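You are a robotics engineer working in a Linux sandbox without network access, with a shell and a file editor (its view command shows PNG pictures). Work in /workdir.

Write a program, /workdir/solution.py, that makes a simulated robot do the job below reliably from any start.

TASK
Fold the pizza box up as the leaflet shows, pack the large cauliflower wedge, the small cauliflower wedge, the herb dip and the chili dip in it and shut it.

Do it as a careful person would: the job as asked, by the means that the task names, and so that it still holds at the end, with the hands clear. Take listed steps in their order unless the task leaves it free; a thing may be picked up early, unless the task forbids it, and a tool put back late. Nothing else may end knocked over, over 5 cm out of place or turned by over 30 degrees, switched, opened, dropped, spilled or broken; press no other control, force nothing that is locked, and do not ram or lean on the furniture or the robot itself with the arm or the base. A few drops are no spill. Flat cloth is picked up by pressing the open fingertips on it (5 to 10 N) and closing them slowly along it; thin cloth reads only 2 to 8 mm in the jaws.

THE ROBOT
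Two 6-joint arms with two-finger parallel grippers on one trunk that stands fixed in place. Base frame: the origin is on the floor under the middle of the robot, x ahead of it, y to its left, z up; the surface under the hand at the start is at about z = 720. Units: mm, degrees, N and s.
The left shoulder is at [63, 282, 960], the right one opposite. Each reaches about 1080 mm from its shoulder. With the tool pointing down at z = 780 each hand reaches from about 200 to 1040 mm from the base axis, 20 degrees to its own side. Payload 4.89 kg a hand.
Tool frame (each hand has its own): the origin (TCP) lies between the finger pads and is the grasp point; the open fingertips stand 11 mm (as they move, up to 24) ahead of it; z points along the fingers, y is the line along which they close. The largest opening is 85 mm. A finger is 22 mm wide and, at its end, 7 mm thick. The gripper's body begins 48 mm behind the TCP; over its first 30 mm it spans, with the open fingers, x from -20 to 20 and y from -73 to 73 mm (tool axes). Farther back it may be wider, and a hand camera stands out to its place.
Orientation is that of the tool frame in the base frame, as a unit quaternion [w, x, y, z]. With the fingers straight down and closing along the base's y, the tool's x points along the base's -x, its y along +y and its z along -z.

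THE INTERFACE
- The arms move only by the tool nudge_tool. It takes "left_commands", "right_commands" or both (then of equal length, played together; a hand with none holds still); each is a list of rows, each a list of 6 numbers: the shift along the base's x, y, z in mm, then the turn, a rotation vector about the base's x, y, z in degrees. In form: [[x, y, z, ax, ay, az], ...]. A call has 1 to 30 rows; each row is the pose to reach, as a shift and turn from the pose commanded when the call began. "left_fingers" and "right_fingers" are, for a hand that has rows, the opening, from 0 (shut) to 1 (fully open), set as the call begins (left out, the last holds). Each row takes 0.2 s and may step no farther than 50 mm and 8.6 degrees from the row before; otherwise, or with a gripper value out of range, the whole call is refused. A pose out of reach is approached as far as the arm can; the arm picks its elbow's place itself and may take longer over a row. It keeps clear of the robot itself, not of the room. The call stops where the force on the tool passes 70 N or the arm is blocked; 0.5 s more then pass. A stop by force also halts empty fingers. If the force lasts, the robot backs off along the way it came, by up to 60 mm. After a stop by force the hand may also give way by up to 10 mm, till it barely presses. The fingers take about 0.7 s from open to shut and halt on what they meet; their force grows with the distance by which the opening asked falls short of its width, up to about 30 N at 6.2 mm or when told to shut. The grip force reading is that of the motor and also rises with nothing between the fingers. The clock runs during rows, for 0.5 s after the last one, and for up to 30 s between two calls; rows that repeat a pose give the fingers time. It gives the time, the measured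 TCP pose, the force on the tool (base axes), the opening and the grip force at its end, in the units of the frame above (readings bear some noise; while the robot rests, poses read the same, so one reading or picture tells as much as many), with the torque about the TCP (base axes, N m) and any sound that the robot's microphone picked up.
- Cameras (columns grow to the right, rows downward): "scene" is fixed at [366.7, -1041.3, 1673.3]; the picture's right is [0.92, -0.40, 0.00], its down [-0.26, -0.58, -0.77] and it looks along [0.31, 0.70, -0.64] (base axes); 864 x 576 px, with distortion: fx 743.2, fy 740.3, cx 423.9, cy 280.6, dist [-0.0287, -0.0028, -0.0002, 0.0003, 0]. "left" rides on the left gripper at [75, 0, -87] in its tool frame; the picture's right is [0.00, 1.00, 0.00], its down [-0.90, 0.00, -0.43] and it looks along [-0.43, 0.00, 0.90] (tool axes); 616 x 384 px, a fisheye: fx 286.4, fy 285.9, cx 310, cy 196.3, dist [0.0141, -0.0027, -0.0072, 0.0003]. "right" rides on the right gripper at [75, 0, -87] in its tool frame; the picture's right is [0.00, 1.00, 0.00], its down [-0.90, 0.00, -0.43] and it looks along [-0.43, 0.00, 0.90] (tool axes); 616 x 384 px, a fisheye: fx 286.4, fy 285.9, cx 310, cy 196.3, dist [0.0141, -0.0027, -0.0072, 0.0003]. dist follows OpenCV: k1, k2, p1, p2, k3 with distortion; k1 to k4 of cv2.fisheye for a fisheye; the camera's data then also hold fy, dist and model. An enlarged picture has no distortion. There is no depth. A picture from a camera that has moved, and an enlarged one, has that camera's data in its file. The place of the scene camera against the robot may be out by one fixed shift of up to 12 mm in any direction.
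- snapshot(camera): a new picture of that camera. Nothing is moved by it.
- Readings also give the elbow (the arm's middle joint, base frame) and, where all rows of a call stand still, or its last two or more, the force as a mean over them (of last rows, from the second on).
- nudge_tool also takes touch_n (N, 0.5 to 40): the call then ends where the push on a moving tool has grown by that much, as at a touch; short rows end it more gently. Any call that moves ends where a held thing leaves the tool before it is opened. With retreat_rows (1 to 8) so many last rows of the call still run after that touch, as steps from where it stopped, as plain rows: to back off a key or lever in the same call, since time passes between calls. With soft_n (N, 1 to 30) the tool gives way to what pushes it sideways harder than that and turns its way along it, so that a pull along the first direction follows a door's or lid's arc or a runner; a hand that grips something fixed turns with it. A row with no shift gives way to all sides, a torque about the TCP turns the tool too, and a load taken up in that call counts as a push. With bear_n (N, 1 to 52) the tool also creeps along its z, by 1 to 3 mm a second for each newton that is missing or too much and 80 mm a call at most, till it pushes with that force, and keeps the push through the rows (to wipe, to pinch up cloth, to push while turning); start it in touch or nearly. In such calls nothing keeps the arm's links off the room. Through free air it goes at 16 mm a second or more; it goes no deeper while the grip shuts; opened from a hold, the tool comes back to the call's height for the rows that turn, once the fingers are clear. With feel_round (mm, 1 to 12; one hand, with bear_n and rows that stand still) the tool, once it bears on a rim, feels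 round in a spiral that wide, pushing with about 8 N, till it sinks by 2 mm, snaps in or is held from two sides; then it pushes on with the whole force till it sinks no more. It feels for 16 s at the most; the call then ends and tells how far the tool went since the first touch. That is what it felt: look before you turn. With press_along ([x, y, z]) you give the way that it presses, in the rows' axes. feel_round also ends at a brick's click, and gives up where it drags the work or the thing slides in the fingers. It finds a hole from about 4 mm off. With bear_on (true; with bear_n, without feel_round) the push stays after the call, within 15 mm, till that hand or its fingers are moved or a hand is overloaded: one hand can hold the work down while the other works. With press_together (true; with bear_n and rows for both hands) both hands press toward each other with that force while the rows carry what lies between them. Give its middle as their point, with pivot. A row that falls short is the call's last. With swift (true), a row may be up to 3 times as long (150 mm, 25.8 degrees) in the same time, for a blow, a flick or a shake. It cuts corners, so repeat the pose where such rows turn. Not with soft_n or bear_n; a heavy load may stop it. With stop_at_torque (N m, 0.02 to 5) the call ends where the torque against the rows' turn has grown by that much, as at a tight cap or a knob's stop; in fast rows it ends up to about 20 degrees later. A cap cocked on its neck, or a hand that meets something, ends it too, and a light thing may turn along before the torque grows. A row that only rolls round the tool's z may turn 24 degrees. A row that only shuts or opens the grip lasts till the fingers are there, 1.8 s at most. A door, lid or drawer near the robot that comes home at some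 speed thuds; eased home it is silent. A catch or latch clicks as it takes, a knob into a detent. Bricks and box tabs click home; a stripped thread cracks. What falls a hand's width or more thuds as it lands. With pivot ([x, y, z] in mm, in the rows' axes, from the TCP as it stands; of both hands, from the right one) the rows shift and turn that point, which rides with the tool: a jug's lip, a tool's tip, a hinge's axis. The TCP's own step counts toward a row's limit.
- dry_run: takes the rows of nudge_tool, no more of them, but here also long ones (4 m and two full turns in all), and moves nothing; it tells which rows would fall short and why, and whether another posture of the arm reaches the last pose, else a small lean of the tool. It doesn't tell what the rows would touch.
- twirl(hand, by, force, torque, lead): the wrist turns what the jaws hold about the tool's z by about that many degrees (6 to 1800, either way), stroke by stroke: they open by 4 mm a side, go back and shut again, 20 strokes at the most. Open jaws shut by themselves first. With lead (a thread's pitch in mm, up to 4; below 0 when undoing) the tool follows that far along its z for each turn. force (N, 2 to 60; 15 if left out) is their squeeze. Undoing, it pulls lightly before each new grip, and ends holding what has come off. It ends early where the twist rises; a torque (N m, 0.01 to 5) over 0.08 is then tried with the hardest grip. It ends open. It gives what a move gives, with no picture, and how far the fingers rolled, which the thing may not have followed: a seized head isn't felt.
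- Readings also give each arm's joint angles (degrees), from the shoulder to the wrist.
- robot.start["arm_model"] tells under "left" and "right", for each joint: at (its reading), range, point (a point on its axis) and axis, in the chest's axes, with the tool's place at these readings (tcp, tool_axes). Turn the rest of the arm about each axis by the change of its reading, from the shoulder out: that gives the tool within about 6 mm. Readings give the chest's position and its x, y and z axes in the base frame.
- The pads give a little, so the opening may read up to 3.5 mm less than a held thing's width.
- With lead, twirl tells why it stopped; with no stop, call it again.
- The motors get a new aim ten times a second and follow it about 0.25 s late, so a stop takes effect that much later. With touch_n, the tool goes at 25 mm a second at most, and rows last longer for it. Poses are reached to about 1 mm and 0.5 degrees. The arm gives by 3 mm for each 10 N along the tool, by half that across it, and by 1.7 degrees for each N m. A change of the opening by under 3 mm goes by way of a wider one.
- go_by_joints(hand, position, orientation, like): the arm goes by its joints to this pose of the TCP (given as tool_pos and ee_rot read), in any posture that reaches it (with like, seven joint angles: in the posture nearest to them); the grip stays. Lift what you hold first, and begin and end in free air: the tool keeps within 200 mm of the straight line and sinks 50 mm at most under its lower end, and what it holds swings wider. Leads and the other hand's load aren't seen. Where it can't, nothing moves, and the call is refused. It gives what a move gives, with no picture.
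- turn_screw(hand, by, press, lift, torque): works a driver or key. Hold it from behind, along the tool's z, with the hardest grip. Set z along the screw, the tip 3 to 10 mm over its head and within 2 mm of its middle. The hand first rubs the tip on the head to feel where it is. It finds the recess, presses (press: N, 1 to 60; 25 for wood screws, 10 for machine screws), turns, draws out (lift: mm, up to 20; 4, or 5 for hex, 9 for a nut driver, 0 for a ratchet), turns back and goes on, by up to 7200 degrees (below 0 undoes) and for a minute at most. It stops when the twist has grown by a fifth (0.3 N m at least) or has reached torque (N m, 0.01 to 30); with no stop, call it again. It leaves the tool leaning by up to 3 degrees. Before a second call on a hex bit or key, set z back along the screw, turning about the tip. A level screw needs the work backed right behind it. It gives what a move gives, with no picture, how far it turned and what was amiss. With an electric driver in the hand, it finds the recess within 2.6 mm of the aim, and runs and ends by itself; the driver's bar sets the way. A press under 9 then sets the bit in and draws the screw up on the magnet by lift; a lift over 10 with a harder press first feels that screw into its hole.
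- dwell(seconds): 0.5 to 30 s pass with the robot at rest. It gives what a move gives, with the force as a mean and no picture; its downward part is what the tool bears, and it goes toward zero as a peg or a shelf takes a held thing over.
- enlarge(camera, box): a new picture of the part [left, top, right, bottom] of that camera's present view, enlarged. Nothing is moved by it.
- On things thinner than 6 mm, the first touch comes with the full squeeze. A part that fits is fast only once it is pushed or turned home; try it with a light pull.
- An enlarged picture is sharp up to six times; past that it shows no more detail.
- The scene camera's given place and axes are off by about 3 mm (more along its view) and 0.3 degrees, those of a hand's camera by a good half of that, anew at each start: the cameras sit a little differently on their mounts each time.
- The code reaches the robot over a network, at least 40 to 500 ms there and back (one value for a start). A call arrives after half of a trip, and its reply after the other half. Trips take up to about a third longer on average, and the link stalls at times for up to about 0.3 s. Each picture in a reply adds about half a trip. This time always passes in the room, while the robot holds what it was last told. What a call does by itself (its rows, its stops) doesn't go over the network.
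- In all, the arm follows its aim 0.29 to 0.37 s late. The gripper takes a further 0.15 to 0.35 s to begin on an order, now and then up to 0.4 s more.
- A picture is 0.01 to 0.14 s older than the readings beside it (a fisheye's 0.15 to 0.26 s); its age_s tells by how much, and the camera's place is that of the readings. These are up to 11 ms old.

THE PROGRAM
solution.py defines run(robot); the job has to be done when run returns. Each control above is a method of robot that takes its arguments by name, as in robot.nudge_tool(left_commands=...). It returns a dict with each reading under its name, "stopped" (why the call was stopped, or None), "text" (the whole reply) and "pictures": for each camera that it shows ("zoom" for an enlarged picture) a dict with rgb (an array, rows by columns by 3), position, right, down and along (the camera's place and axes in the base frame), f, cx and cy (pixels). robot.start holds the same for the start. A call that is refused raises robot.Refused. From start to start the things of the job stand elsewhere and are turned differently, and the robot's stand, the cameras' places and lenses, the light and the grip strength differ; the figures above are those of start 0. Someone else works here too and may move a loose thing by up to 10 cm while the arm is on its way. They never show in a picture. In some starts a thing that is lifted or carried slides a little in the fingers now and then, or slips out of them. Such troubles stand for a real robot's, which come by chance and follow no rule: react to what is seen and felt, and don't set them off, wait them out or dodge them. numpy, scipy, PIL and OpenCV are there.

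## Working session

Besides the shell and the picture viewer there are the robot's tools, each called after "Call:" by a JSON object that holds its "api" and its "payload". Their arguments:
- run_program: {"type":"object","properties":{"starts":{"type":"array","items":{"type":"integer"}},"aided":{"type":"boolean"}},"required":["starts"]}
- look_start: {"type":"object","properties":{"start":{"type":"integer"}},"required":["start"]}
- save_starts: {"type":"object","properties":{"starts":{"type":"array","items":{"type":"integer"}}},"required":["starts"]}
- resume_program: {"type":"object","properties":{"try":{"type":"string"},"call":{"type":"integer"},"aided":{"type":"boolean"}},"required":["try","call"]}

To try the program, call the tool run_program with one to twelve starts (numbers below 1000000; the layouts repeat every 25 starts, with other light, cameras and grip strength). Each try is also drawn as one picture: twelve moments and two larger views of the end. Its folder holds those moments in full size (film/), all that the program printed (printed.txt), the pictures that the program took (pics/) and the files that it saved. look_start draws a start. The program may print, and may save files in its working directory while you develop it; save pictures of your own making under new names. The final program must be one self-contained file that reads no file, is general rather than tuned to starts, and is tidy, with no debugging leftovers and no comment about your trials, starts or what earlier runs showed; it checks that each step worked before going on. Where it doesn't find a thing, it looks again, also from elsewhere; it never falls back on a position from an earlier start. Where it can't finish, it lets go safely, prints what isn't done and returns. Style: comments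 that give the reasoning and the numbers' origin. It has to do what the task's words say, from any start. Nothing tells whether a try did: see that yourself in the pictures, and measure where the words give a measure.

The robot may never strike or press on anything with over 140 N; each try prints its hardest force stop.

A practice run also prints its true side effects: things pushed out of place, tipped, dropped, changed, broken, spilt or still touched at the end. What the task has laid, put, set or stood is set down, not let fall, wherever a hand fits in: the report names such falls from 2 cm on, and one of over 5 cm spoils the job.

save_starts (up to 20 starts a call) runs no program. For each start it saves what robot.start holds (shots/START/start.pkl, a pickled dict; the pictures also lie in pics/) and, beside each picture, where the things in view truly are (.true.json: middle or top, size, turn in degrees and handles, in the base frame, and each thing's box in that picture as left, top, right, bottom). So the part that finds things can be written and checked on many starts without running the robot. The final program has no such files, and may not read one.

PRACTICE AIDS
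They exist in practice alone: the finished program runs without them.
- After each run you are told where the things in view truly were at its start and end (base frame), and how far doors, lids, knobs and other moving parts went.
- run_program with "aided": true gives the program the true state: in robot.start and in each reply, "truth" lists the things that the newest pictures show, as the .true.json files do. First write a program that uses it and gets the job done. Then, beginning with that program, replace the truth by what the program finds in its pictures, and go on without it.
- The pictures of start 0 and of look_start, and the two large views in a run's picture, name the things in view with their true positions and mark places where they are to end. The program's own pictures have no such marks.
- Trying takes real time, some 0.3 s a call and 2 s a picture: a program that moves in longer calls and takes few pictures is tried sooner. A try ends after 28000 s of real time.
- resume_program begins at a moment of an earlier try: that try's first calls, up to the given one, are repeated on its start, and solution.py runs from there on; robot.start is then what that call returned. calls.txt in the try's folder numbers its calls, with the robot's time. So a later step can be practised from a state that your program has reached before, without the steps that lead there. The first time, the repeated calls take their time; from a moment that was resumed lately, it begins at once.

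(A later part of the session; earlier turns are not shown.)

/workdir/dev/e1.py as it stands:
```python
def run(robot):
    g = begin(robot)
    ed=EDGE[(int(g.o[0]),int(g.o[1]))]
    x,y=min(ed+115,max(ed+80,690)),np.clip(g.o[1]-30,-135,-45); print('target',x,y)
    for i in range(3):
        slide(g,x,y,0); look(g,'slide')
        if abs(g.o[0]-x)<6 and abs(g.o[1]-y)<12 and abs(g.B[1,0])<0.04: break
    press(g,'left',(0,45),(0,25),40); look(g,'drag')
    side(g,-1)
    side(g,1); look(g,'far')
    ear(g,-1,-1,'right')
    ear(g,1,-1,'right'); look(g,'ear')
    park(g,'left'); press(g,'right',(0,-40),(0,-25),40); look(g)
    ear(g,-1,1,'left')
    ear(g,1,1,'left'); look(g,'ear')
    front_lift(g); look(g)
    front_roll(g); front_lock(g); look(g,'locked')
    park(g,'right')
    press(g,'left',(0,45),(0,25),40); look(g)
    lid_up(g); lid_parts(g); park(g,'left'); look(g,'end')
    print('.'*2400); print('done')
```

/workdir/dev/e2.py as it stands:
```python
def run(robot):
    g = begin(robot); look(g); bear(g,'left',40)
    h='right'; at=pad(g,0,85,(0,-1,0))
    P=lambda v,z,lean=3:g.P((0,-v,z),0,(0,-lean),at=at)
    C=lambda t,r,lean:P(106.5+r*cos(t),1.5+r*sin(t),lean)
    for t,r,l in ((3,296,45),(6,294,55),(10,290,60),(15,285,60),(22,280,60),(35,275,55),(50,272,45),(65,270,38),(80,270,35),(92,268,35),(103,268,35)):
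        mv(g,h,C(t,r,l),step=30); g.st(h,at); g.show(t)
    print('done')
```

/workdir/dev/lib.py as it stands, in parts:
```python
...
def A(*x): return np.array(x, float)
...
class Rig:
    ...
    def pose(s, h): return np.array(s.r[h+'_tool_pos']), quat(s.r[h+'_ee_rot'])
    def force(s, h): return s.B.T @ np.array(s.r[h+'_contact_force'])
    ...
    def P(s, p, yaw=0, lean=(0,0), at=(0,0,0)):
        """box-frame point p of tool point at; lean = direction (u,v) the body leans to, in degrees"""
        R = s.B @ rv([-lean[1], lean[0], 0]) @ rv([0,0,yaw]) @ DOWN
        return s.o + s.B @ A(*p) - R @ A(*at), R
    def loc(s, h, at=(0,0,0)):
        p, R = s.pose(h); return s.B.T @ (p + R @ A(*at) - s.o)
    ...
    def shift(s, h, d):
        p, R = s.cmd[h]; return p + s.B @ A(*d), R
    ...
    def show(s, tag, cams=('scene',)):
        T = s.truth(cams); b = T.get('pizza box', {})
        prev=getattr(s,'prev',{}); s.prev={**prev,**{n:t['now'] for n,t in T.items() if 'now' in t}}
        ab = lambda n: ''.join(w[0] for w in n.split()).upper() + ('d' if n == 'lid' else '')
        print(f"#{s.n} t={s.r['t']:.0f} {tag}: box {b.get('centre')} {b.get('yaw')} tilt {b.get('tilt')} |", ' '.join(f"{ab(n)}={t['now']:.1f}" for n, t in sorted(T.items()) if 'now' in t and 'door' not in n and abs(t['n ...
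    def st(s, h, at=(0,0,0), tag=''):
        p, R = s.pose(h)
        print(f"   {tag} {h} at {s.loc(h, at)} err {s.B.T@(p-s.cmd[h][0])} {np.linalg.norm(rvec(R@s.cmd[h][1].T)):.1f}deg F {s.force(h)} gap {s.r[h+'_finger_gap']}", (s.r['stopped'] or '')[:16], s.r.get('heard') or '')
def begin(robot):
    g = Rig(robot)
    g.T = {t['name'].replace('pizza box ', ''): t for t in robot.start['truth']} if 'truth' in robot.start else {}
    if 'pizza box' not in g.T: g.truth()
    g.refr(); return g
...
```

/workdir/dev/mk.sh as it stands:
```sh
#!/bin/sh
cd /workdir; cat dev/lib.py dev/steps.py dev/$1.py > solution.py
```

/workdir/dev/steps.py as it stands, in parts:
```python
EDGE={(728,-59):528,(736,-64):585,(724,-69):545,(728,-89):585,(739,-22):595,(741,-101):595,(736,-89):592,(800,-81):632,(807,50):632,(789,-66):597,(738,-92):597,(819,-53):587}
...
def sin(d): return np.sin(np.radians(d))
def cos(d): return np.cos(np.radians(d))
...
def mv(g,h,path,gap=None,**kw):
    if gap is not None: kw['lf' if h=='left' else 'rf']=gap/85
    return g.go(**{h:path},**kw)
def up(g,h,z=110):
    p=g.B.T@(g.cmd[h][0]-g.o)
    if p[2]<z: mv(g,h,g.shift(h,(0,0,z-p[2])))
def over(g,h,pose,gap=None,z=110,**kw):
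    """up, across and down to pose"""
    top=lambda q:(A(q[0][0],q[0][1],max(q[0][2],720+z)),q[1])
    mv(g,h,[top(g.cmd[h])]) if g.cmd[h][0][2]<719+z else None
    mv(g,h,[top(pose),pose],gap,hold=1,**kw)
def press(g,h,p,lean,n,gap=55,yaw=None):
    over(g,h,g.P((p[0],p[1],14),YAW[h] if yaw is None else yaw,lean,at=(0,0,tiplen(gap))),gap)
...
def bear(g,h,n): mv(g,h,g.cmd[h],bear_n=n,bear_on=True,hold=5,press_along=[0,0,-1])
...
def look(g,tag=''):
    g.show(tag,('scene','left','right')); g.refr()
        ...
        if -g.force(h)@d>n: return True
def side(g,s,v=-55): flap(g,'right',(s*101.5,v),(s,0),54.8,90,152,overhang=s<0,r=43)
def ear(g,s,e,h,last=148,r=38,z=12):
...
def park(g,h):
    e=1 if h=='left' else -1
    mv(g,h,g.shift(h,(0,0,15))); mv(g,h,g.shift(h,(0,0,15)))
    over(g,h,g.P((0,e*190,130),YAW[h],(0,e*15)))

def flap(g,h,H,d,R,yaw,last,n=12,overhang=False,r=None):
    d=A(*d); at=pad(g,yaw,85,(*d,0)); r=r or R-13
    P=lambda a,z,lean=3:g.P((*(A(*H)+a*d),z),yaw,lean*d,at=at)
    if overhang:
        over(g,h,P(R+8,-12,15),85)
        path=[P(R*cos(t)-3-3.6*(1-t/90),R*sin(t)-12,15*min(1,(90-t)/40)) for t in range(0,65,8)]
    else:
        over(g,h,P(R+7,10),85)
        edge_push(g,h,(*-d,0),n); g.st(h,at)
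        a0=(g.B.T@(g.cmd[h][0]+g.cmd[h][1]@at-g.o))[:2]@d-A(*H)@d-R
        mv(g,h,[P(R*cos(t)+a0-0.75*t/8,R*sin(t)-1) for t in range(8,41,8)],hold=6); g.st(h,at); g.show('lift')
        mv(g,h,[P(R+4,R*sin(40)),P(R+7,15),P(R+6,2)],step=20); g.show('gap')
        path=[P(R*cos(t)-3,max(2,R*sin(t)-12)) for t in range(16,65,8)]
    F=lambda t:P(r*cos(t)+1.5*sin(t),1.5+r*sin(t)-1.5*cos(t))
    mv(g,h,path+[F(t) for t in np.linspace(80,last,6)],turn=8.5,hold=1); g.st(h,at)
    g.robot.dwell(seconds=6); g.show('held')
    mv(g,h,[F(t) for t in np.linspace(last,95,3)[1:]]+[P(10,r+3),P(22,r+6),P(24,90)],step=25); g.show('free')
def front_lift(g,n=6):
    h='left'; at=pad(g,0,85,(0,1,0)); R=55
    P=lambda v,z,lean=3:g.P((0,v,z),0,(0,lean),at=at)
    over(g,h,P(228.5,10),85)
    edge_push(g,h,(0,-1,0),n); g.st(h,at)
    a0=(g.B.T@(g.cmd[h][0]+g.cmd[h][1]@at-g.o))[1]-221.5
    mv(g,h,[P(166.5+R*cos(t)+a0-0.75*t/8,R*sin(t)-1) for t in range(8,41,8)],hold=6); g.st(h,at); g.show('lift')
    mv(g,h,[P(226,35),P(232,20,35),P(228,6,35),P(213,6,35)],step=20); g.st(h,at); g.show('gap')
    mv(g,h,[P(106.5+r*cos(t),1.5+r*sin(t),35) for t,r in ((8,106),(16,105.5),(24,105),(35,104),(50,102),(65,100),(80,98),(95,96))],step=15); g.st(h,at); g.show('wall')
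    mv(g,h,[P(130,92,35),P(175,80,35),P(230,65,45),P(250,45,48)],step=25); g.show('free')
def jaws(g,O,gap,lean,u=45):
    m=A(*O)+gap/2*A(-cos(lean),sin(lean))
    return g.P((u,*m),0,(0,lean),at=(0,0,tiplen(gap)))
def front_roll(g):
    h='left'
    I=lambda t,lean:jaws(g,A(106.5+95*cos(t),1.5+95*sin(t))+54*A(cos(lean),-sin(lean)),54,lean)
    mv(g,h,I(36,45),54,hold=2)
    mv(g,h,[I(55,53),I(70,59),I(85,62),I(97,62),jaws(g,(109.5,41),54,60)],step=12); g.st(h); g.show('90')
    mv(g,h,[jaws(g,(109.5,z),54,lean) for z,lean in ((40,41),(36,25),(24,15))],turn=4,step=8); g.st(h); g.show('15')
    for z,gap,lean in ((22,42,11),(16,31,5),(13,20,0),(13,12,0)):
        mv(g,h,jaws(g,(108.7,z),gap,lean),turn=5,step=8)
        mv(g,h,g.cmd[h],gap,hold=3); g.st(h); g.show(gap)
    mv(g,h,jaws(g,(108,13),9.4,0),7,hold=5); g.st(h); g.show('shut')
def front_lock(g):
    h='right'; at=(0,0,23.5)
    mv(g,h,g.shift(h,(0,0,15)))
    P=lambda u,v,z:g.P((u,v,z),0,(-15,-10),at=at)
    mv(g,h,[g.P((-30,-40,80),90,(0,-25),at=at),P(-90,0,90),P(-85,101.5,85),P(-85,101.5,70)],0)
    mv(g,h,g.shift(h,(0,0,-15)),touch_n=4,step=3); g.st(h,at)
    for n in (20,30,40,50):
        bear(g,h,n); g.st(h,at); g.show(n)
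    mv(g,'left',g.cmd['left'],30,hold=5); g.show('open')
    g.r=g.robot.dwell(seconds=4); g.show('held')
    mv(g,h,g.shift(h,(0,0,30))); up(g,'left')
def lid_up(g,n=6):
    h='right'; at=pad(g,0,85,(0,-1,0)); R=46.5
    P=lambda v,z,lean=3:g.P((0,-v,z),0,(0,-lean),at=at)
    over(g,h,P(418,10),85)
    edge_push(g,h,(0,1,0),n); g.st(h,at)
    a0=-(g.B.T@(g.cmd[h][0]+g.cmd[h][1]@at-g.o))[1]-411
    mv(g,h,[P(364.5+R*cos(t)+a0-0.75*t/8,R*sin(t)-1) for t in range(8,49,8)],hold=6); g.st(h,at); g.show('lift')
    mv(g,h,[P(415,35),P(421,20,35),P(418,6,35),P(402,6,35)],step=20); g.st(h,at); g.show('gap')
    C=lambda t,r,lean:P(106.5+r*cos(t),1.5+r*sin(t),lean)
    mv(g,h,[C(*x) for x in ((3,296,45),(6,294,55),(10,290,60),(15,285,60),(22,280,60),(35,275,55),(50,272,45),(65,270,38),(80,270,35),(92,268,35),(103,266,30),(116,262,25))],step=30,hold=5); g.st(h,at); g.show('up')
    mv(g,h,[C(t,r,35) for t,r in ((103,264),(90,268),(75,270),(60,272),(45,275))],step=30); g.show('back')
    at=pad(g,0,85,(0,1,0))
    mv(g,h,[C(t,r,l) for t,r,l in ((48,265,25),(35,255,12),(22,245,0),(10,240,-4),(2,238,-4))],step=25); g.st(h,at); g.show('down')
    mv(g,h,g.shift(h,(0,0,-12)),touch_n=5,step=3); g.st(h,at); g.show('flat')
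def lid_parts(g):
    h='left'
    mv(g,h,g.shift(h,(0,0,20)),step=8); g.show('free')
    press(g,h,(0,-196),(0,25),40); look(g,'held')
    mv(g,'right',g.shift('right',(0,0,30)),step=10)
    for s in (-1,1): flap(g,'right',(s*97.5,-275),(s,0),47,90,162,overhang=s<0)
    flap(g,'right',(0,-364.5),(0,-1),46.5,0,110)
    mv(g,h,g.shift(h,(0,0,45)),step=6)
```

Call:
{"api": "run_program", "payload": {"starts": [8], "aided": true}}

```text
start 8: the program ran to its end; ended at 479 s after 268 calls; force stops 1, the hardest at 70 N; side effects: none; picture: runs/039_start8/film.png
truly, at the start (base frame, mm): pizza box middle [807.0, 50.0, 721.0], turned 164.0 degrees; large cauliflower wedge middle [875.0, 363.0, 734.0], turned 87.0 degrees; pizza box inside top [807.0, 48.0, 723.0], turned 164.0 degrees; small cauliflower wedge middle [787.0, 369.0, 734.0], turned -93.0 degrees; herb dip middle [968.0, 319.0, 734.0], turned 87.0 degrees; chili dip middle [972.0, 400.0, 734.0], turned 87.0 degrees; pizza box right lid wing middle [620.0, -174.0, 721.0], turned to 0.0 degrees (shut 90.0, open 0.0); pizza box right back ear middle [647.0, -42.0, 721.0], turned to 0.0 degrees (shut 90.0, open 0.0); pizza box right front ear middle [720.0, 213.0, 721.0], turned to -0.0 degrees (shut 90.0, open 0.0); door lever middle [539.0, 722.0, 1021.0], turned to -0.0 degrees (shut 0.0, open 40.0); pizza box lid middle [735.0, -203.0, 721.0], turned to 0.0 degrees (shut 90.0, open 0.0); pizza box back wall middle [771.0, -79.0, 721.0], turned to -0.0 degrees (shut 90.0, open 0.0); pizza box right side middle [683.0, 85.0, 721.0], turned to 0.0 degrees (shut 90.0, open 0.0); pizza box lid flap middle [701.0, -323.0, 721.0], turned to 0.0 degrees (shut 90.0, open 0.0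); small sheet pan middle [880.0, 364.0, 725.0], turned 87.0 degrees; pizza box inner wall middle [861.0, 238.0, 721.0], turned to -0.0 degrees (shut 90.0, open 0.0)
truly, at the end (base frame, mm): pizza box middle [1014.0, -706.0, 406.0], turned 180.0 degrees; large cauliflower wedge middle [875.0, 363.0, 734.0], turned 87.0 degrees; pizza box inside top [1014.0, -708.0, 405.0], turned 180.0 degrees; small cauliflower wedge middle [787.0, 369.0, 734.0], turned -93.0 degrees; pizza box leaflet middle [1155.0, -61.0, 853.0], turned -95.0 degrees
truly, parts that move: pizza box right lid wing turns from 90 (shut) to 0 (open) degrees: 0 at the start, 0 to 0.1 on the way, 0.1 at the end; pizza box right back ear turns from 90 (shut) to 0 (open) degrees: 0 at the start, -13.2 to 146.1 on the way, 84.6 at the end; pizza box right front ear turns from 90 (shut) to 0 (open) degrees: -0 at the start, -13.3 to 149.4 on the way, 74.1 at the end; door lever turns from 0 (shut) to 40 (open) degrees: -0 at the start, -0 to -0 on the way, -0 at the end; pizza box lid turns from 90 (shut) to 0 (open) degrees: 0 at the start, -3 to 0 on the way, -2.8 at the end; pizza box back wall turns from 90 (shut) to 0 (open) degrees: -0 at the start, -4.2 to 0.4 on the way, -3.5 at the end; pizza box right side turns from 90 (shut) to 0 (open) degrees: 0 at the start, 0 to 141.1 on the way, 82.5 at the end; pizza box lid flap turns from 90 (shut) to 0 (open) degrees: 0 at the start, 0 to 0.2 on the way, 0.1 at the end
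 -706.0, 406.0] 180.0 tilt 81 | 
#258 t=478 end: box [1014.0, -706.0, 406.0] 180.0 tilt 81 | 
..................................................................................................................................................................................................................................................................................................................................................................................................................................................................................................................................................................................................................................................................................................................................................................................................................................................................................................................................................................................................................................................................................................................................................................................................................................................................................................................................................................................................................................................................................................................................................................................................................................................................................................................................................................................................................................................................................................................................................................................................................................................................................................................................................................................................................................................................................................................................................................................................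..............................................................................................
done
```

```bash
cd /workdir; head -62 runs/039_start8/printed.txt | cut -c1-150
```

```text
target 712 -45.0
    left at [-0.  51.9 25.1] err [ 0.1 -0.1  6.6] 0.0deg F [-1.2 -1.  10.1] gap 55.6  
    right at [   2.1 -253.1   23.8] err [-0.2  0.3  6.6] 0.1deg F [-0.9 -2.6 13. ] gap 55.9  
    left at [-79.1 -65.5  24.6] err [0.5 2.  6.1] 0.7deg F [ 0.7  4.  10.4] gap 56.3  
    right at [   7.4 -358.4   22.4] err [0.5 2.1 5.2] 0.5deg F [-1.   5.  11.5] gap 56.9  
#10 t=16 slide: box [721.0, -36.0, 722.0] 178.0 tilt 0 | 
    left at [-0.  52.3 25. ] err [-0.2  0.4  6.6] 0.1deg F [-1.6 -0.1 11.5] gap 56.0  
    right at [   0.4 -254.5   23.8] err [0.2 0.3 6.4] 0.1deg F [-1.8 -0.7 13.5] gap 55.7  
    left at [-8.7 45.  24.7] err [1.6 2.4 6.3] 0.5deg F [ 1.7  2.8 10.7] gap 56.5  
    right at [   0.8 -261.5   23.6] err [0.4 2.5 6.2] 0.3deg F [-2.2  5.4 14.7] gap 56.4  
#20 t=28 slide: box [715.0, -43.0, 722.0] 180.0 tilt 0 | 
#27 t=36 drag: box [715.0, -43.0, 721.0] 180.0 tilt 0 | 
    right at [-65.4 -53.8  29.8] err [-1.   1.3  6.3] 0.7deg F [-5.1 -3.2  8.4] gap 85.5  
#31 t=47 held: box [717.0, -43.0, 721.0] -180.0 tilt 0 | RBE=-13.2 RFE=-13.3 RS=141.1
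#33 t=56 free: box [717.0, -43.0, 721.0] -180.0 tilt 0 | RBE=-0.3 RFE=-0.3 RS=83.0
    right at [156.6 -54.9   1.5] err [ 4.3 -1.8  1.9] 0.7deg F [12.8 -2.4 -0.6] gap 85.7  
    right at [139.2 -57.6  36.9] err [ 3.4 -2.5  1.9] 1.0deg F [10.3 -1.7  2.9] gap 85.7  
#42 t=71 lift: box [714.0, -44.0, 721.0] 179.0 tilt 0 | LS=42.9
#44 t=74 gap: box [714.0, -44.0, 721.0] 179.0 tilt 0 | LS=18.9
    right at [ 68.2 -54.7  28.7] err [3.7 0.4 4.9] 1.1deg F [ 3.8 -1.   8.8] gap 85.2  
#46 t=78 held: box [714.0, -44.0, 721.0] 179.0 tilt 0 | LBE=-11.0 LFE=-11.1 LS=140.0
#48 t=87 free: box [714.0, -44.0, 721.0] 179.0 tilt 0 | LBE=-0.4 LFE=-0.4 LS=82.3
#51 t=87 far: box [714.0, -44.0, 721.0] 179.0 tilt 0 | 
    right at [-68.9 -80.7  33.6] err [-0.5 -1.2  0.1] 0.2deg F [-0.1 -0.9  0.2] gap 0.0  
#55 t=100 e: box [715.0, -44.0, 721.0] 179.0 tilt 0 | RBE=145.8 RS=78.4
    right at [ 68.6 -80.6  34.3] err [ 0.2 -1.1  0.8] 0.1deg F [-0.4  0.1  1. ] gap 0.0  
#61 t=125 e: box [715.0, -44.0, 721.0] 179.0 tilt 0 | LBE=144.8 LS=78.0 RBE=85.9 RS=83.2
#66 t=139 ear: box [715.0, -44.0, 721.0] 179.0 tilt 0 | LBE=85.5 LS=82.5
#78 t=156 : box [715.0, -44.0, 721.0] 179.0 tilt 0 | 
    left at [-69.9  80.2  35. ] err [-1.5  0.7  1.5] 0.2deg F [0.2 1.6 0.9] gap 0.1  
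#81 t=169 e: box [715.0, -44.0, 721.0] 179.0 tilt 0 | RFE=149.0 RS=78.8
    left at [66.9 80.3 35.1] err [-1.5  0.8  1.6] 0.2deg F [-1.1 -0.1  0.1] gap 0.1  
#87 t=193 e: box [715.0, -44.0, 721.0] 179.0 tilt 0 | LFE=143.3 LS=79.8 RFE=87.9 RS=83.4
#92 t=207 ear: box [714.0, -43.0, 721.0] 179.0 tilt 0 | LFE=84.5 LS=82.7
    left at [ -1.2 220.8  -0.2] err [0.5 3.4 0.3] 0.4deg F [-0.3  6.3  3.8] gap 85.4  
    left at [  0.1 205.4  37.7] err [0.2 4.5 2.8] 0.7deg F [-1.  11.5  6.1] gap 85.4  
#101 t=224 lift: box [715.0, -44.0, 721.0] 179.0 tilt 0 | IW=26.6 WT=16.6
    left at [  0.4 213.6   4.9] err [ 0.4  0.5 -1.1] 0.1deg F [-0.1  0.3  0. ] gap 85.3  
#103 t=227 gap: box [715.0, -44.0, 721.0] 179.0 tilt 0 | IW=9.9 WT=3.5
    left at [-0.9 99.7 97.5] err [-1.   1.4  0.2] 0.4deg F [1.6 2.1 2.2] gap 85.3  
#105 t=231 wall: box [715.0, -44.0, 721.0] 179.0 tilt 0 | FW=81.1 IW=19.2 LFE=87.9 LS=81.9 WT=11.8
#107 t=234 free: box [715.0, -44.0, 721.0] 179.0 tilt 0 | FW=39.1 IW=11.3 LFE=84.5 WT=4.8
#110 t=234 : box [715.0, -44.0, 721.0] 179.0 tilt 0 | 
    left at [ 45.  116.3  78.2] err [-0.   2.9  3.8] 0.5deg F [-2.8  8.7 11.8] gap 56.6  
#113 t=242 90: box [721.0, -47.0, 721.0] 176.0 tilt 0 | FW=76.5 IW=7.4 LFE=86.8 LS=81.3 WT=0.4
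    left at [45.9 90.8 56.1] err [0.9 2.2 5.7] 1.0deg F [-2.   6.  11.9] gap 57.6  
#115 t=246 15: box [721.0, -47.0, 721.0] 176.0 tilt 0 | FW=75.1 IW=56.0 WT=15.6
    left at [45.9 93.6 53.2] err [0.9 1.3 5.6] 0.7deg F [-3.3  4.9 12. ] gap 55.4  
#118 t=250 42: box [721.0, -47.0, 721.0] 176.0 tilt 0 | IW=69.9 WT=6.4
    left at [46.1 96.7 49.5] err [1.1 1.4 9.1] 1.0deg F [-4.   5.9 17.5] gap 56.0  
#121 t=253 31: box [721.0, -47.0, 721.0] 176.0 tilt 0 | FW=72.2 IW=76.7 LFE=85.8 WT=9.0
    left at [46.5 99.9 44.3] err [1.5 1.2 7.5] 1.0deg F [-3.5  6.9 15.1] gap 58.8  
#124 t=257 20: box [721.0, -47.0, 721.0] 176.0 tilt 0 | FW=69.5 IW=88.4 WT=7.1
    left at [ 46.5 103.7  42.3] err [1.5 1.  5.4] 1.0deg F [-2.2  5.9 12.4] gap 59.2  
#127 t=260 12: box [721.0, -47.0, 721.0] 176.0 tilt 0 | FW=65.7 IW=93.3 LFE=84.5
    left at [ 46.5 104.2  42. ] err [1.5 0.9 5.1] 1.0deg F [-0.9  5.9 11. ] gap 59.2  
#129 t=263 shut: box [721.0, -47.0, 721.0] 176.0 tilt 0 | 
    right at [-87.4 101.3  41. ] err [0. 0. 0.] 0.0deg F [-0.   1.1 -0.8] gap 0.0 stopped in row 5 
    right at [-87.4 101.1   5.9] err [0. 0. 0.] 0.0deg F [ 0.4 -0.1 -0.3] gap 0.0  
#135 t=276 20: box [751.0, -114.0, 722.0] -172.0 tilt 0 | FW=7.0 IW=74.5 LFE=78.1 LS=82.0 RFE=87.2
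    right at [-87.5 101.3  -1.9] err [0. 0. 0.] 0.0deg F [-8.7 -5.5 30. ] gap 0.0  
#137 t=279 30: box [751.0, -114.0, 722.0] -172.0 tilt 0 | FW=7.8 IW=73.8
```

```bash
cd /workdir
python3 - <<'EOF'
s=open('dev/steps.py').read()
s=s.replace('''    mv(g,h,path+[F(t) for t in np.linspace(80,last,6)],turn=8.5,hold=1); g.st(h,at)
''','''    mv(g,h,path+[F(t) for t in np.linspace(80,last,6)],turn=8.5,hold=1); g.st(h,at)
    aim=last
    for k in range(3):
        q=g.loc(h,at); a,z=(q[:2]-A(*H))@d,q[2]-1.5
        now=np.degrees(np.arctan2(z,a)-np.arcsin(1.5/np.hypot(a,z)))+3.8
        if now>last-1.5 or np.linalg.norm(g.force(h))>25: break
        aim+=1.4*(last-now); mv(g,h,F(aim),hold=1); g.st(h,at,f'{now:.0f}')
''')
s=s.replace("+3.8\n","+0\n").replace("np.arctan2(z,a)-np.arcsin","np.arctan2(z,a)+np.arcsin")
s=s.replace("54.8,90,152,","54.8,90,149,").replace("47,90,162,","47,90,158,").replace("46.5,0,110)","46.5,0,106)")
s=s.replace("mv(g,h,[P(130,92,35),P(175,80,35),P(230,65,45),P(250,45,48)],step=25)","mv(g,h,[P(130,92,35),P(175,82,35),P(235,75,40),P(265,75,40)],step=25)")
s=s.replace('''    mv(g,h,I(36,45),54,hold=2)
    mv(g,h,[I(55,53),I(70,59)''','''    J=lambda v,z,lean:jaws(g,A(v,z)+54*A(cos(lean),-sin(lean)),54,lean)
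    mv(g,h,[J(215,115,40),J(220,90,40),J(215,66,42),J(190,58,46)],54,step=25)
    mv(g,h,[I(45,50),I(55,53),I(70,59)''')
open('dev/steps.py','w').write(s)
s=open('dev/e1.py').read()
i=s.index("    ed=EDGE"); j=s.index("    side(g,-1)")
open('dev/e2.py','w').write((s[:i]+"    look(g); bear(g,'left',40)\n"+s[j:]).replace("print('.'*2400); ",""))
EOF
sed -n '/^def flap/,/^def front_lift/p' dev/steps.py | sed -n '14,26p'; sed -n '26,28p' runs/039_start8/calls.txt; sh dev/mk.sh e2
```

```text
    F=lambda t:P(r*cos(t)+1.5*sin(t),1.5+r*sin(t)-1.5*cos(t))
    mv(g,h,path+[F(t) for t in np.linspace(80,last,6)],turn=8.5,hold=1); g.st(h,at)
    aim=last
    for k in range(3):
        q=g.loc(h,at); a,z=(q[:2]-A(*H))@d,q[2]-1.5
        now=np.degrees(np.arctan2(z,a)+np.arcsin(1.5/np.hypot(a,z)))+0
        if now>last-1.5 or np.linalg.norm(g.force(h))>25: break
        aim+=1.4*(last-now); mv(g,h,F(aim),hold=1); g.st(h,at,f'{now:.0f}')
    g.robot.dwell(seconds=6); g.show('held')
    mv(g,h,[F(t) for t in np.linspace(last,95,3)[1:]]+[P(10,r+3),P(22,r+6),P(24,90)],step=25); g.show('free')
def front_lift(g,n=6):
26 37.0 s snapshot
27 37.4 s snapshot
28 39.8 s nudge_tool
```

Call:
{"api": "resume_program", "payload": {"try": "039_start8", "call": 27, "aided": true}}

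```text
start 8: the program ran to its end; ended at 486 s after 235 calls; force stops 1, the hardest at 70 N; side effects: none; picture: runs/040_start8/film.png
truly, at the start (base frame, mm): pizza box middle [807.0, 50.0, 721.0], turned 164.0 degrees; large cauliflower wedge middle [875.0, 363.0, 734.0], turned 87.0 degrees; pizza box inside top [807.0, 48.0, 723.0], turned 164.0 degrees; small cauliflower wedge middle [787.0, 369.0, 734.0], turned -93.0 degrees; herb dip middle [968.0, 319.0, 734.0], turned 87.0 degrees; chili dip middle [972.0, 400.0, 734.0], turned 87.0 degrees; pizza box right lid wing middle [620.0, -174.0, 721.0], turned to 0.0 degrees (shut 90.0, open 0.0); pizza box right back ear middle [647.0, -42.0, 721.0], turned to 0.0 degrees (shut 90.0, open 0.0); pizza box right front ear middle [720.0, 213.0, 721.0], turned to -0.0 degrees (shut 90.0, open 0.0); door lever middle [539.0, 722.0, 1021.0], turned to -0.0 degrees (shut 0.0, open 40.0); pizza box lid middle [735.0, -203.0, 721.0], turned to 0.0 degrees (shut 90.0, open 0.0); pizza box back wall middle [771.0, -79.0, 721.0], turned to -0.0 degrees (shut 90.0, open 0.0); pizza box right side middle [683.0, 85.0, 721.0], turned to 0.0 degrees (shut 90.0, open 0.0); pizza box lid flap middle [701.0, -323.0, 721.0], turned to 0.0 degrees (shut 90.0, open 0.0); small sheet pan middle [880.0, 364.0, 725.0], turned 87.0 degrees; pizza box inner wall middle [861.0, 238.0, 721.0], turned to -0.0 degrees (shut 90.0, open 0.0)
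truly, at the end (base frame, mm): pizza box middle [713.0, -10.0, 722.0], turned 177.0 degrees; large cauliflower wedge middle [875.0, 363.0, 734.0], turned 87.0 degrees; pizza box inside top [713.0, -12.0, 723.0], turned 177.0 degrees; small cauliflower wedge middle [787.0, 369.0, 734.0], turned -93.0 degrees; herb dip middle [968.0, 319.0, 734.0], turned 87.0 degrees; chili dip middle [972.0, 400.0, 734.0], turned 87.0 degrees; pizza box lid flap middle [696.0, -386.0, 741.0], turned to 59.6 degrees (shut 90.0, open 0.0); pizza box wall top middle [717.0, 93.0, 776.0], turned to 93.5 degrees (shut 90.0, open 0.0); pizza box front wall middle [718.0, 96.0, 749.0], turned to 89.5 degrees (shut 90.0, open 0.0); pizza box lid middle [701.0, -273.0, 721.0], turned to 0.0 degrees (shut 90.0, open 0.0); pizza box inner wall middle [717.0, 89.0, 749.0], turned to 85.8 degrees (shut 90.0, open 0.0); pizza box left lid wing middle [797.0, -281.0, 743.0], turned to 93.2 degrees (shut 90.0, open 0.0); pizza box right lid wing middle [606.0, -273.0, 743.0], turned to 93.9 degrees (shut 90.0, open 0.0); pizza box left front ear middle [790.0, 90.0, 749.0], turned to 89.6 degrees (shut 90.0, open 0.0); pizza box right side middle [612.0, -6.0, 749.0], turned to 91.2 degrees (shut 90.0, open 0.0); pizza box back wall middle [707.0, -144.0, 722.0], turned to -0.1 degrees (shut 90.0, open 0.0)
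truly, parts that move: pizza box right lid wing turns from 90 (shut) to 0 (open) degrees: 0 at the start, 0 to 158.3 on the way, 93.9 at the end; pizza box right back ear turns from 90 (shut) to 0 (open) degrees: 0 at the start, -26.8 to 149.9 on the way, 87.4 at the end; pizza box right front ear turns from 90 (shut) to 0 (open) degrees: -0 at the start, -26.8 to 146 on the way, 89.6 at the end; door lever turns from 0 (shut) to 40 (open) degrees: -0 at the start, -0 to -0 on the way, -0 at the end; pizza box lid turns from 90 (shut) to 0 (open) degrees: 0 at the start, -0.2 to 0.2 on the way, 0 at the end; pizza box back wall turns from 90 (shut) to 0 (open) degrees: -0 at the start, -0.9 to 0.4 on the way, -0.1 at the end; pizza box right side turns from 90 (shut) to 0 (open) degrees: 0 at the start, 0 to 145.9 on the way, 91.2 at the end; pizza box lid flap turns from 90 (shut) to 0 (open) degrees: 0 at the start, 0 to 103.1 on the way, 59.6 at the end
  32.5] err [ 1.3 -0.1 -0.8] 0.3deg F [ 0.4  0.5 -0.4] gap 84.9  
#155 t=348 lift: box [711.0, -10.0, 721.0] 178.0 tilt 0 | 
    right at [   2.1 -402.6    5.2] err [ 1.9 -0.7 -0.7] 0.3deg F [-0.3 -0.  -0.5] gap 84.9  
#157 t=351 gap: box [711.0, -10.0, 721.0] 178.0 tilt 0 | 
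    right at [  1.9   7.8 237.4] err [ 1.9 -0.7  0.5] 0.4deg F [-0.2  0.6 -0.4] gap 84.9  
#160 t=360 up: box [711.0, -10.0, 721.0] 178.0 tilt 0 | 
#162 t=364 back: box [711.0, -10.0, 721.0] 178.0 tilt 0 | 
    right at [   1.1 -344.6    9. ] err [ 1.3 -0.3 -1. ] 0.4deg F [ 0.2  0.2 -1. ] gap 84.9  
#164 t=368 down: box [712.0, -11.0, 721.0] 178.0 tilt 0 | 
    right at [   0.9 -343.9    2.8] err [0. 0. 0.] 0.0deg F [-0.8 -1.1  2.4] gap 84.9 stopped in row 4 
#166 t=370 flat: box [712.0, -11.0, 721.0] 178.0 tilt 0 | 
#168 t=372 free: box [712.0, -10.0, 721.0] 178.0 tilt 0 | 
#175 t=381 held: box [712.0, -11.0, 722.0] 178.0 tilt 0 | 
    right at [ -67.1 -274.3   18.2] err [-0.5  0.9  2.4] 0.3deg F [-0.7  0.6  4.7] gap 85.7  
   154 right at [ -65.  -274.4   14.7] err [0.2 0.8 2.4] 0.3deg F [-0.1 -0.3  5.3] gap 85.1  
#181 t=396 held: box [712.0, -11.0, 722.0] 178.0 tilt 0 | RLW=158.3
#183 t=405 free: box [712.0, -11.0, 722.0] 178.0 tilt 0 | RLW=94.0
    right at [ 142.6 -275.2    0.3] err [ 4.  -1.4  1.3] 0.4deg F [12.3  0.2  0.4] gap 85.6  
    right at [ 128.  -276.6   32.5] err [ 4.2 -1.4  2.8] 0.7deg F [ 9.7 -0.3  2.4] gap 85.6  
#193 t=422 lift: box [713.0, -11.0, 722.0] 177.0 tilt 0 | LLW=44.7
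#195 t=424 gap: box [713.0, -11.0, 722.0] 177.0 tilt 0 | LLW=20.3
    right at [  67.2 -276.3   18.7] err [ 0.6 -1.1  2.7] 0.6deg F [ 1.  -0.9  3.9] gap 85.5  
   153 right at [  66.2 -276.3   14.5] err [ 1.1 -1.1  2.6] 0.5deg F [0.8 0.  5.3] gap 86.0  
#198 t=429 held: box [713.0, -11.0, 722.0] 177.0 tilt 0 | LLW=157.3
#200 t=439 free: box [713.0, -11.0, 722.0] 177.0 tilt 0 | LLW=93.3
    right at [   0.8 -411.    -0.3] err [ 1.1 -4.9  0.9] 0.3deg F [  1.3 -13.1   3.3] gap 85.4  
    right at [   1.6 -396.8   32.5] err [ 1.7 -5.1  3.1] 0.9deg F [  2.7 -13.6   7.5] gap 85.4  
#210 t=457 lift: box [713.0, -11.0, 722.0] 178.0 tilt 0 | LF=44.7
#212 t=459 gap: box [713.0, -11.0, 722.0] 178.0 tilt 0 | LF=20.2
    right at [   0.3 -357.6   33.5] err [ 0.4 -0.9 -0.5] 0.3deg F [ 0.4 -3.3 -1.7] gap 84.9  
#214 t=463 held: box [713.0, -11.0, 722.0] 178.0 tilt 0 | LF=103.1
#216 t=473 free: box [713.0, -11.0, 722.0] 178.0 tilt 0 | LF=59.6
#225 t=484 end: box [713.0, -10.0, 722.0] 177.0 tilt 0 | 
done
```

```bash
cd /workdir; grep -v '^    \(left\|right\)' runs/040_start8/printed.txt | cut -c1-140 | sed 's/box \[/[/; s/\.0\b//g' | head -70
```

```text
#3 t=37 : [715, -43, 721] 180 tilt 0 | 
   145 right at [-66.  -54.8  25. ] err [-2.3  0.6  2.5] 1.1deg F [-9.9 -2.4  8. ] gap 85.4  
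#9 t=52 held: [717, -43, 721] -180 tilt 0 | RBE=-26.8 RFE=-26.8 RS=145.9
#11 t=61 free: [717, -43, 721] -180 tilt 0 | RBE=-11.2 RFE=-11.2 RS=86.2
#20 t=76 lift: [715, -43, 721] 179 tilt 0 | LS=43.9
#22 t=78 gap: [715, -43, 721] 179 tilt 0 | LS=19.6
   140 right at [ 65.9 -55.2  26.7] err [ 4.3 -0.1  8.8] 1.6deg F [ 6.   0.1 12.7] gap 85.6  
   147 right at [ 65.2 -55.   24.2] err [4.4 0.1 8.7] 1.6deg F [ 5.5 -0.7 14.1] gap 85.6  
#26 t=85 held: [715, -43, 721] 179 tilt 0 | LBE=-42.7 LFE=-42.8 LS=150.6
#28 t=95 free: [715, -43, 721] 179 tilt 0 | LBE=-19.5 LFE=-19.6 LS=88.8
#31 t=95 far: [715, -43, 721] 179 tilt 0 | 
#35 t=108 e: [716, -43, 721] 179 tilt 0 | RBE=149.1 RS=82.4
#41 t=133 e: [716, -43, 721] 179 tilt 0 | LBE=145.4 LS=83.2 RBE=87.8 RS=86.4
#46 t=146 ear: [716, -43, 721] 179 tilt 0 | LBE=85.5 LS=89.1
#58 t=163 : [715, -43, 721] 179 tilt 0 | 
#61 t=175 e: [716, -43, 721] 179 tilt 0 | RFE=146 RS=82.1
#67 t=200 e: [716, -43, 721] 179 tilt 0 | LFE=147.1 LS=84.8 RFE=86.2 RS=86.7
#72 t=214 ear: [715, -43, 721] 180 tilt 0 | LFE=86.8 LS=89.4
#80 t=229 lift: [716, -43, 721] 180 tilt 0 | IW=21.3 WT=19.7
#82 t=232 gap: [716, -43, 721] 180 tilt 0 | FW=1 IW=7.8 WT=7
#84 t=236 wall: [716, -43, 721] 180 tilt 0 | FW=82.3 IW=14.6 LFE=89 RFE=88.7 WT=14.3
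#86 t=240 free: [716, -43, 721] 180 tilt 0 | FW=39.7 IW=8.2 LFE=86.8 RFE=86.2 WT=7.3
#89 t=240 : [716, -43, 721] 180 tilt 0 | 
#92 t=248 90: [716, -43, 721] 180 tilt 0 | FW=90.5 IW=18.1 LFE=90.1 RFE=90.4 WT=18.6
#94 t=252 15: [716, -43, 721] 180 tilt 0 | IW=19.9 LS=89.4 RFE=93.8 RS=89.6 WT=91.8
#97 t=256 42: [716, -43, 721] 180 tilt 0 | IW=28.7 RFE=91.3 RS=90.4 WT=98
#101 t=261 31: [716, -43, 721] 180 tilt 0 | IW=53.1 RFE=89.6
#104 t=265 20: [716, -43, 721] 180 tilt 0 | FW=88.9 IW=66.1 WT=94.9
#107 t=269 12: [716, -42, 721] 180 tilt 0 | IW=90.8 WT=78.2
#109 t=272 shut: [716, -42, 721] 180 tilt 0 | FW=89.9 IW=106.1 WT=74.2
   SOUND click, click
#115 t=283 20: [716, -42, 722] 179 tilt 1 | IW=99.9 WT=80.5
#117 t=286 30: [716, -42, 724] 179 tilt 1 | BW=-0.9 IW=91.5 WT=88.9
#119 t=288 40: [716, -42, 724] 179 tilt 2 | IW=85.5 WT=94.9
#121 t=291 50: [716, -41, 725] 179 tilt 2 | 
#123 t=294 open: [709, -33, 727] 178 tilt 5 | BW=0 RS=91.4 WT=93.7
#124 t=300 held: [709, -33, 727] 178 tilt 5 | 
#129 t=303 locked: [707, -32, 722] 178 tilt 0 | 
#138 t=319 : [707, -32, 721] 178 tilt 0 | 
STOP stopped in row 15 (right hand): the force on the tool passed its limit at 70 N (the readings are from after the stop); the commanded po
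#155 t=348 lift: [711, -10, 721] 178 tilt 0 | 
#157 t=351 gap: [711, -10, 721] 178 tilt 0 | 
#160 t=360 up: [711, -10, 721] 178 tilt 0 | 
#162 t=364 back: [711, -10, 721] 178 tilt 0 | 
#164 t=368 down: [712, -11, 721] 178 tilt 0 | 
#166 t=370 flat: [712, -11, 721] 178 tilt 0 | 
#168 t=372 free: [712, -10, 721] 178 tilt 0 | 
#175 t=381 held: [712, -11, 722] 178 tilt 0 | 
   154 right at [ -65.  -274.4   14.7] err [0.2 0.8 2.4] 0.3deg F [-0.1 -0.3  5.3] gap 85.1  
#181 t=396 held: [712, -11, 722] 178 tilt 0 | RLW=158.3
#183 t=405 free: [712, -11, 722] 178 tilt 0 | RLW=94
#193 t=422 lift: [713, -11, 722] 177 tilt 0 | LLW=44.7
#195 t=424 gap: [713, -11, 722] 177 tilt 0 | LLW=20.3
   153 right at [  66.2 -276.3   14.5] err [ 1.1 -1.1  2.6] 0.5deg F [0.8 0.  5.3] gap 86  
#198 t=429 held: [713, -11, 722] 177 tilt 0 | LLW=157.3
#200 t=439 free: [713, -11, 722] 177 tilt 0 | LLW=93.3
#210 t=457 lift: [713, -11, 722] 178 tilt 0 | LF=44.7
#212 t=459 gap: [713, -11, 722] 178 tilt 0 | LF=20.2
#214 t=463 held: [713, -11, 722] 178 tilt 0 | LF=103.1
#216 t=473 free: [713, -11, 722] 178 tilt 0 | LF=59.6
#225 t=484 end: [713, -10, 722] 177 tilt 0 | 
done
```

```bash
cd /workdir
grep -n -B4 -A3 'STOP' runs/040_start8/printed.txt | cut -c1-170; sed -n '/^#109/,/^#129/p' runs/040_start8/printed.txt | grep '^    ' | cut -c1-130; sed -n '163,172p' runs/040_start8/calls.txt
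```

```text
60-#123 t=294 open: box [709.0, -33.0, 727.0] 178.0 tilt 5 | BW=0.0 RS=91.4 WT=93.7
61-#124 t=300 held: box [709.0, -33.0, 727.0] 178.0 tilt 5 | 
62-#129 t=303 locked: box [707.0, -32.0, 722.0] 178.0 tilt 0 | 
63-#138 t=319 : box [707.0, -32.0, 721.0] 178.0 tilt 0 | 
64:STOP stopped in row 15 (right hand): the force on the tool passed its limit at 70 N (the readings are from after the stop); the commanded pose is now the measured one
65-    right at [   1.2 -395.    -0.1] err [ 1.1 -0.5  0.8] 0.2deg F [ 0.3 -3.5  5.6] gap 85.5  
66-    right at [   1.3 -374.5   32.5] err [ 1.3 -0.1 -0.8] 0.3deg F [ 0.4  0.5 -0.4] gap 84.9  
67-#155 t=348 lift: box [711.0, -10.0, 721.0] 178.0 tilt 0 | 
    right at [-85.4  99.8  61.6] err [0. 0. 0.] 0.0deg F [0.8 0.6 0.2] gap 0.3 stopped in row 5 
    right at [-85.2 100.2  59.6] err [0. 0. 0.] 0.0deg F [-3.1 -3.2 19.3] gap 0.3  click, click
    right at [-85.4 100.7  57.9] err [0. 0. 0.] 0.0deg F [-7.3 -6.1 29.6] gap 0.3  
    right at [-85.7 100.8  56.9] err [0. 0. 0.] 0.0deg F [-10.1  -5.   39.9] gap 0.3  
    right at [-85.6 101.1  56.6] err [0. 0. 0.] 0.0deg F [-10.6  -6.7  49. ] gap 0.3  
163 304.0 s snapshot
164 305.2 s nudge_tool
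165 306.5 s nudge_tool
166 310.0 s nudge_tool
167 314.8 s nudge_tool
168 316.6 s nudge_tool
169 318.8 s nudge_tool
170 319.1 s snapshot
171 319.5 s snapshot
172 320.0 s snapshot
```

View /workdir/runs/040_start8/film.png

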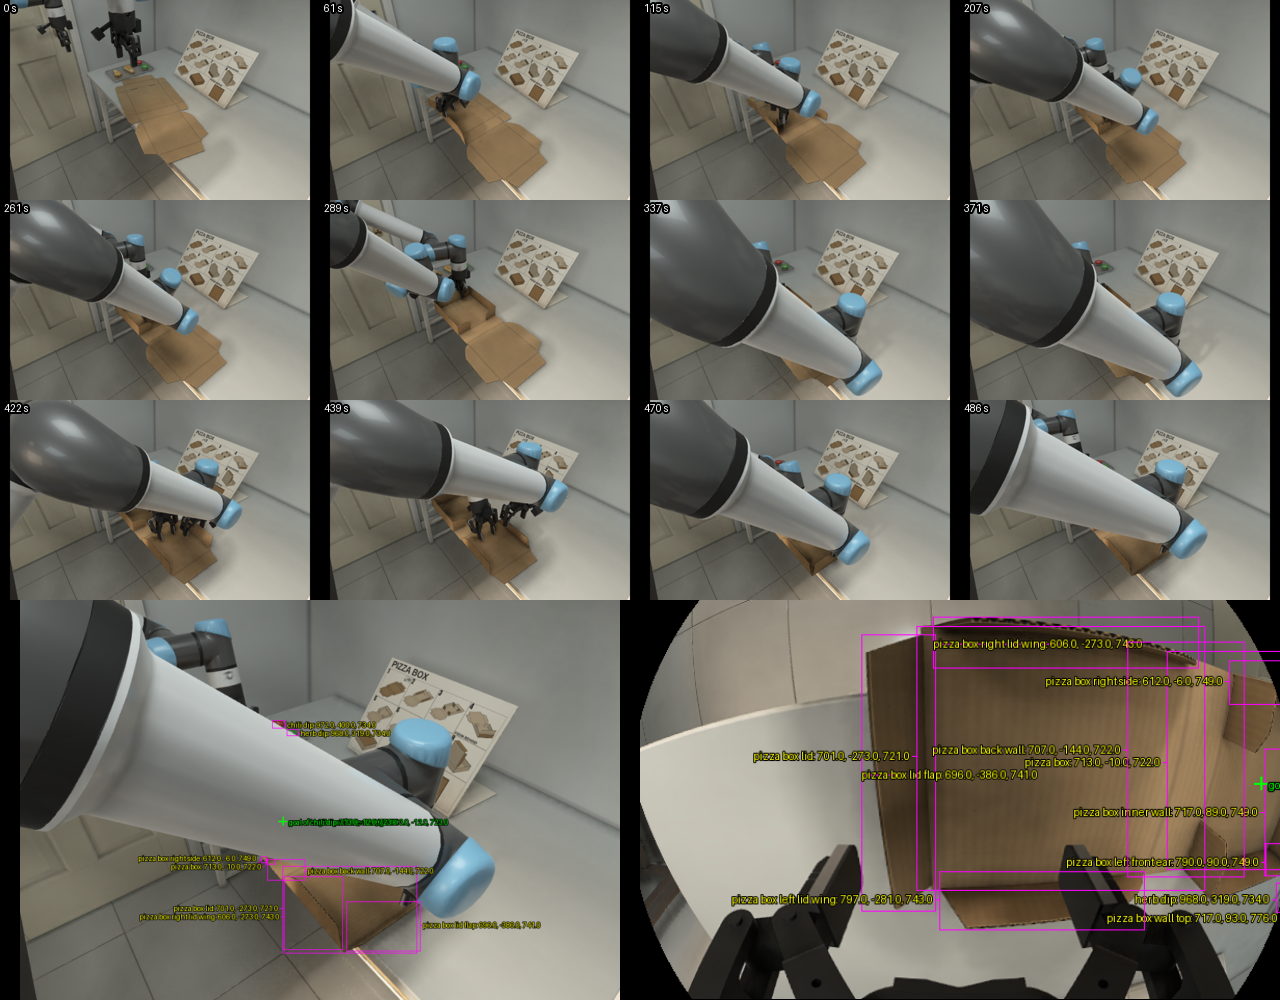

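```bash
cd /workdir; python3 - <<'EOF'
s=open('dev/steps.py').read()
s=s.replace("    mv(g,h,[top(pose),pose],gap,hold=1,**kw)\n","""    zs=[(pose[0]+A(0,0,d),pose[1]) for d in (36,20,9,3) if pose[0][2]+d<top(pose)[0][2]]
    mv(g,h,[top(pose),top(pose)]+zs+[pose],gap,hold=1,**kw)
""")
s=s.replace("def jaws(g,O,gap,lean,u=45)","def jaws(g,O,gap,lean,u=68)")
i=s.index('def front_lock('); j=s.index('def lid_up(')
s=s[:i]+'''def front_lock(g):
    h='right'; at=(0,0,23.5)
    mv(g,h,g.shift(h,(0,0,15)))
    P=lambda u,v,z:g.P((u,v,z),0,(-15,-10),at=at)
    mv(g,h,[g.P((-30,-40,80),90,(0,-25),at=at),P(-70,0,90),P(-60,101.5,85),P(-60,101.5,70)],0)
    mv(g,h,g.shift(h,(0,0,-15)),touch_n=4,step=3); g.st(h,at)
    for n in (22,32,42,50):
        bear(g,h,n); g.st(h,at); g.show(n)
        if 'click' in (g.r.get('heard') or ''): break
    mv(g,'left',g.cmd['left'],30,hold=5); bear(g,h,36); g.show('open')
    g.r=g.robot.dwell(seconds=4); g.show('held')
    mv(g,h,g.shift(h,(0,0,30))); up(g,'left')
'''+s[j:]
open('dev/steps.py','w').write(s)
EOF
cat > dev/e2.py <<'EOF'
def run(robot):
    g = begin(robot); look(g); bear(g,'left',40)
    lid_up(g); lid_parts(g); park(g,'left'); look(g,'end')
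    print('done')
EOF
sh dev/mk.sh e2
```

```text
(no output)
```

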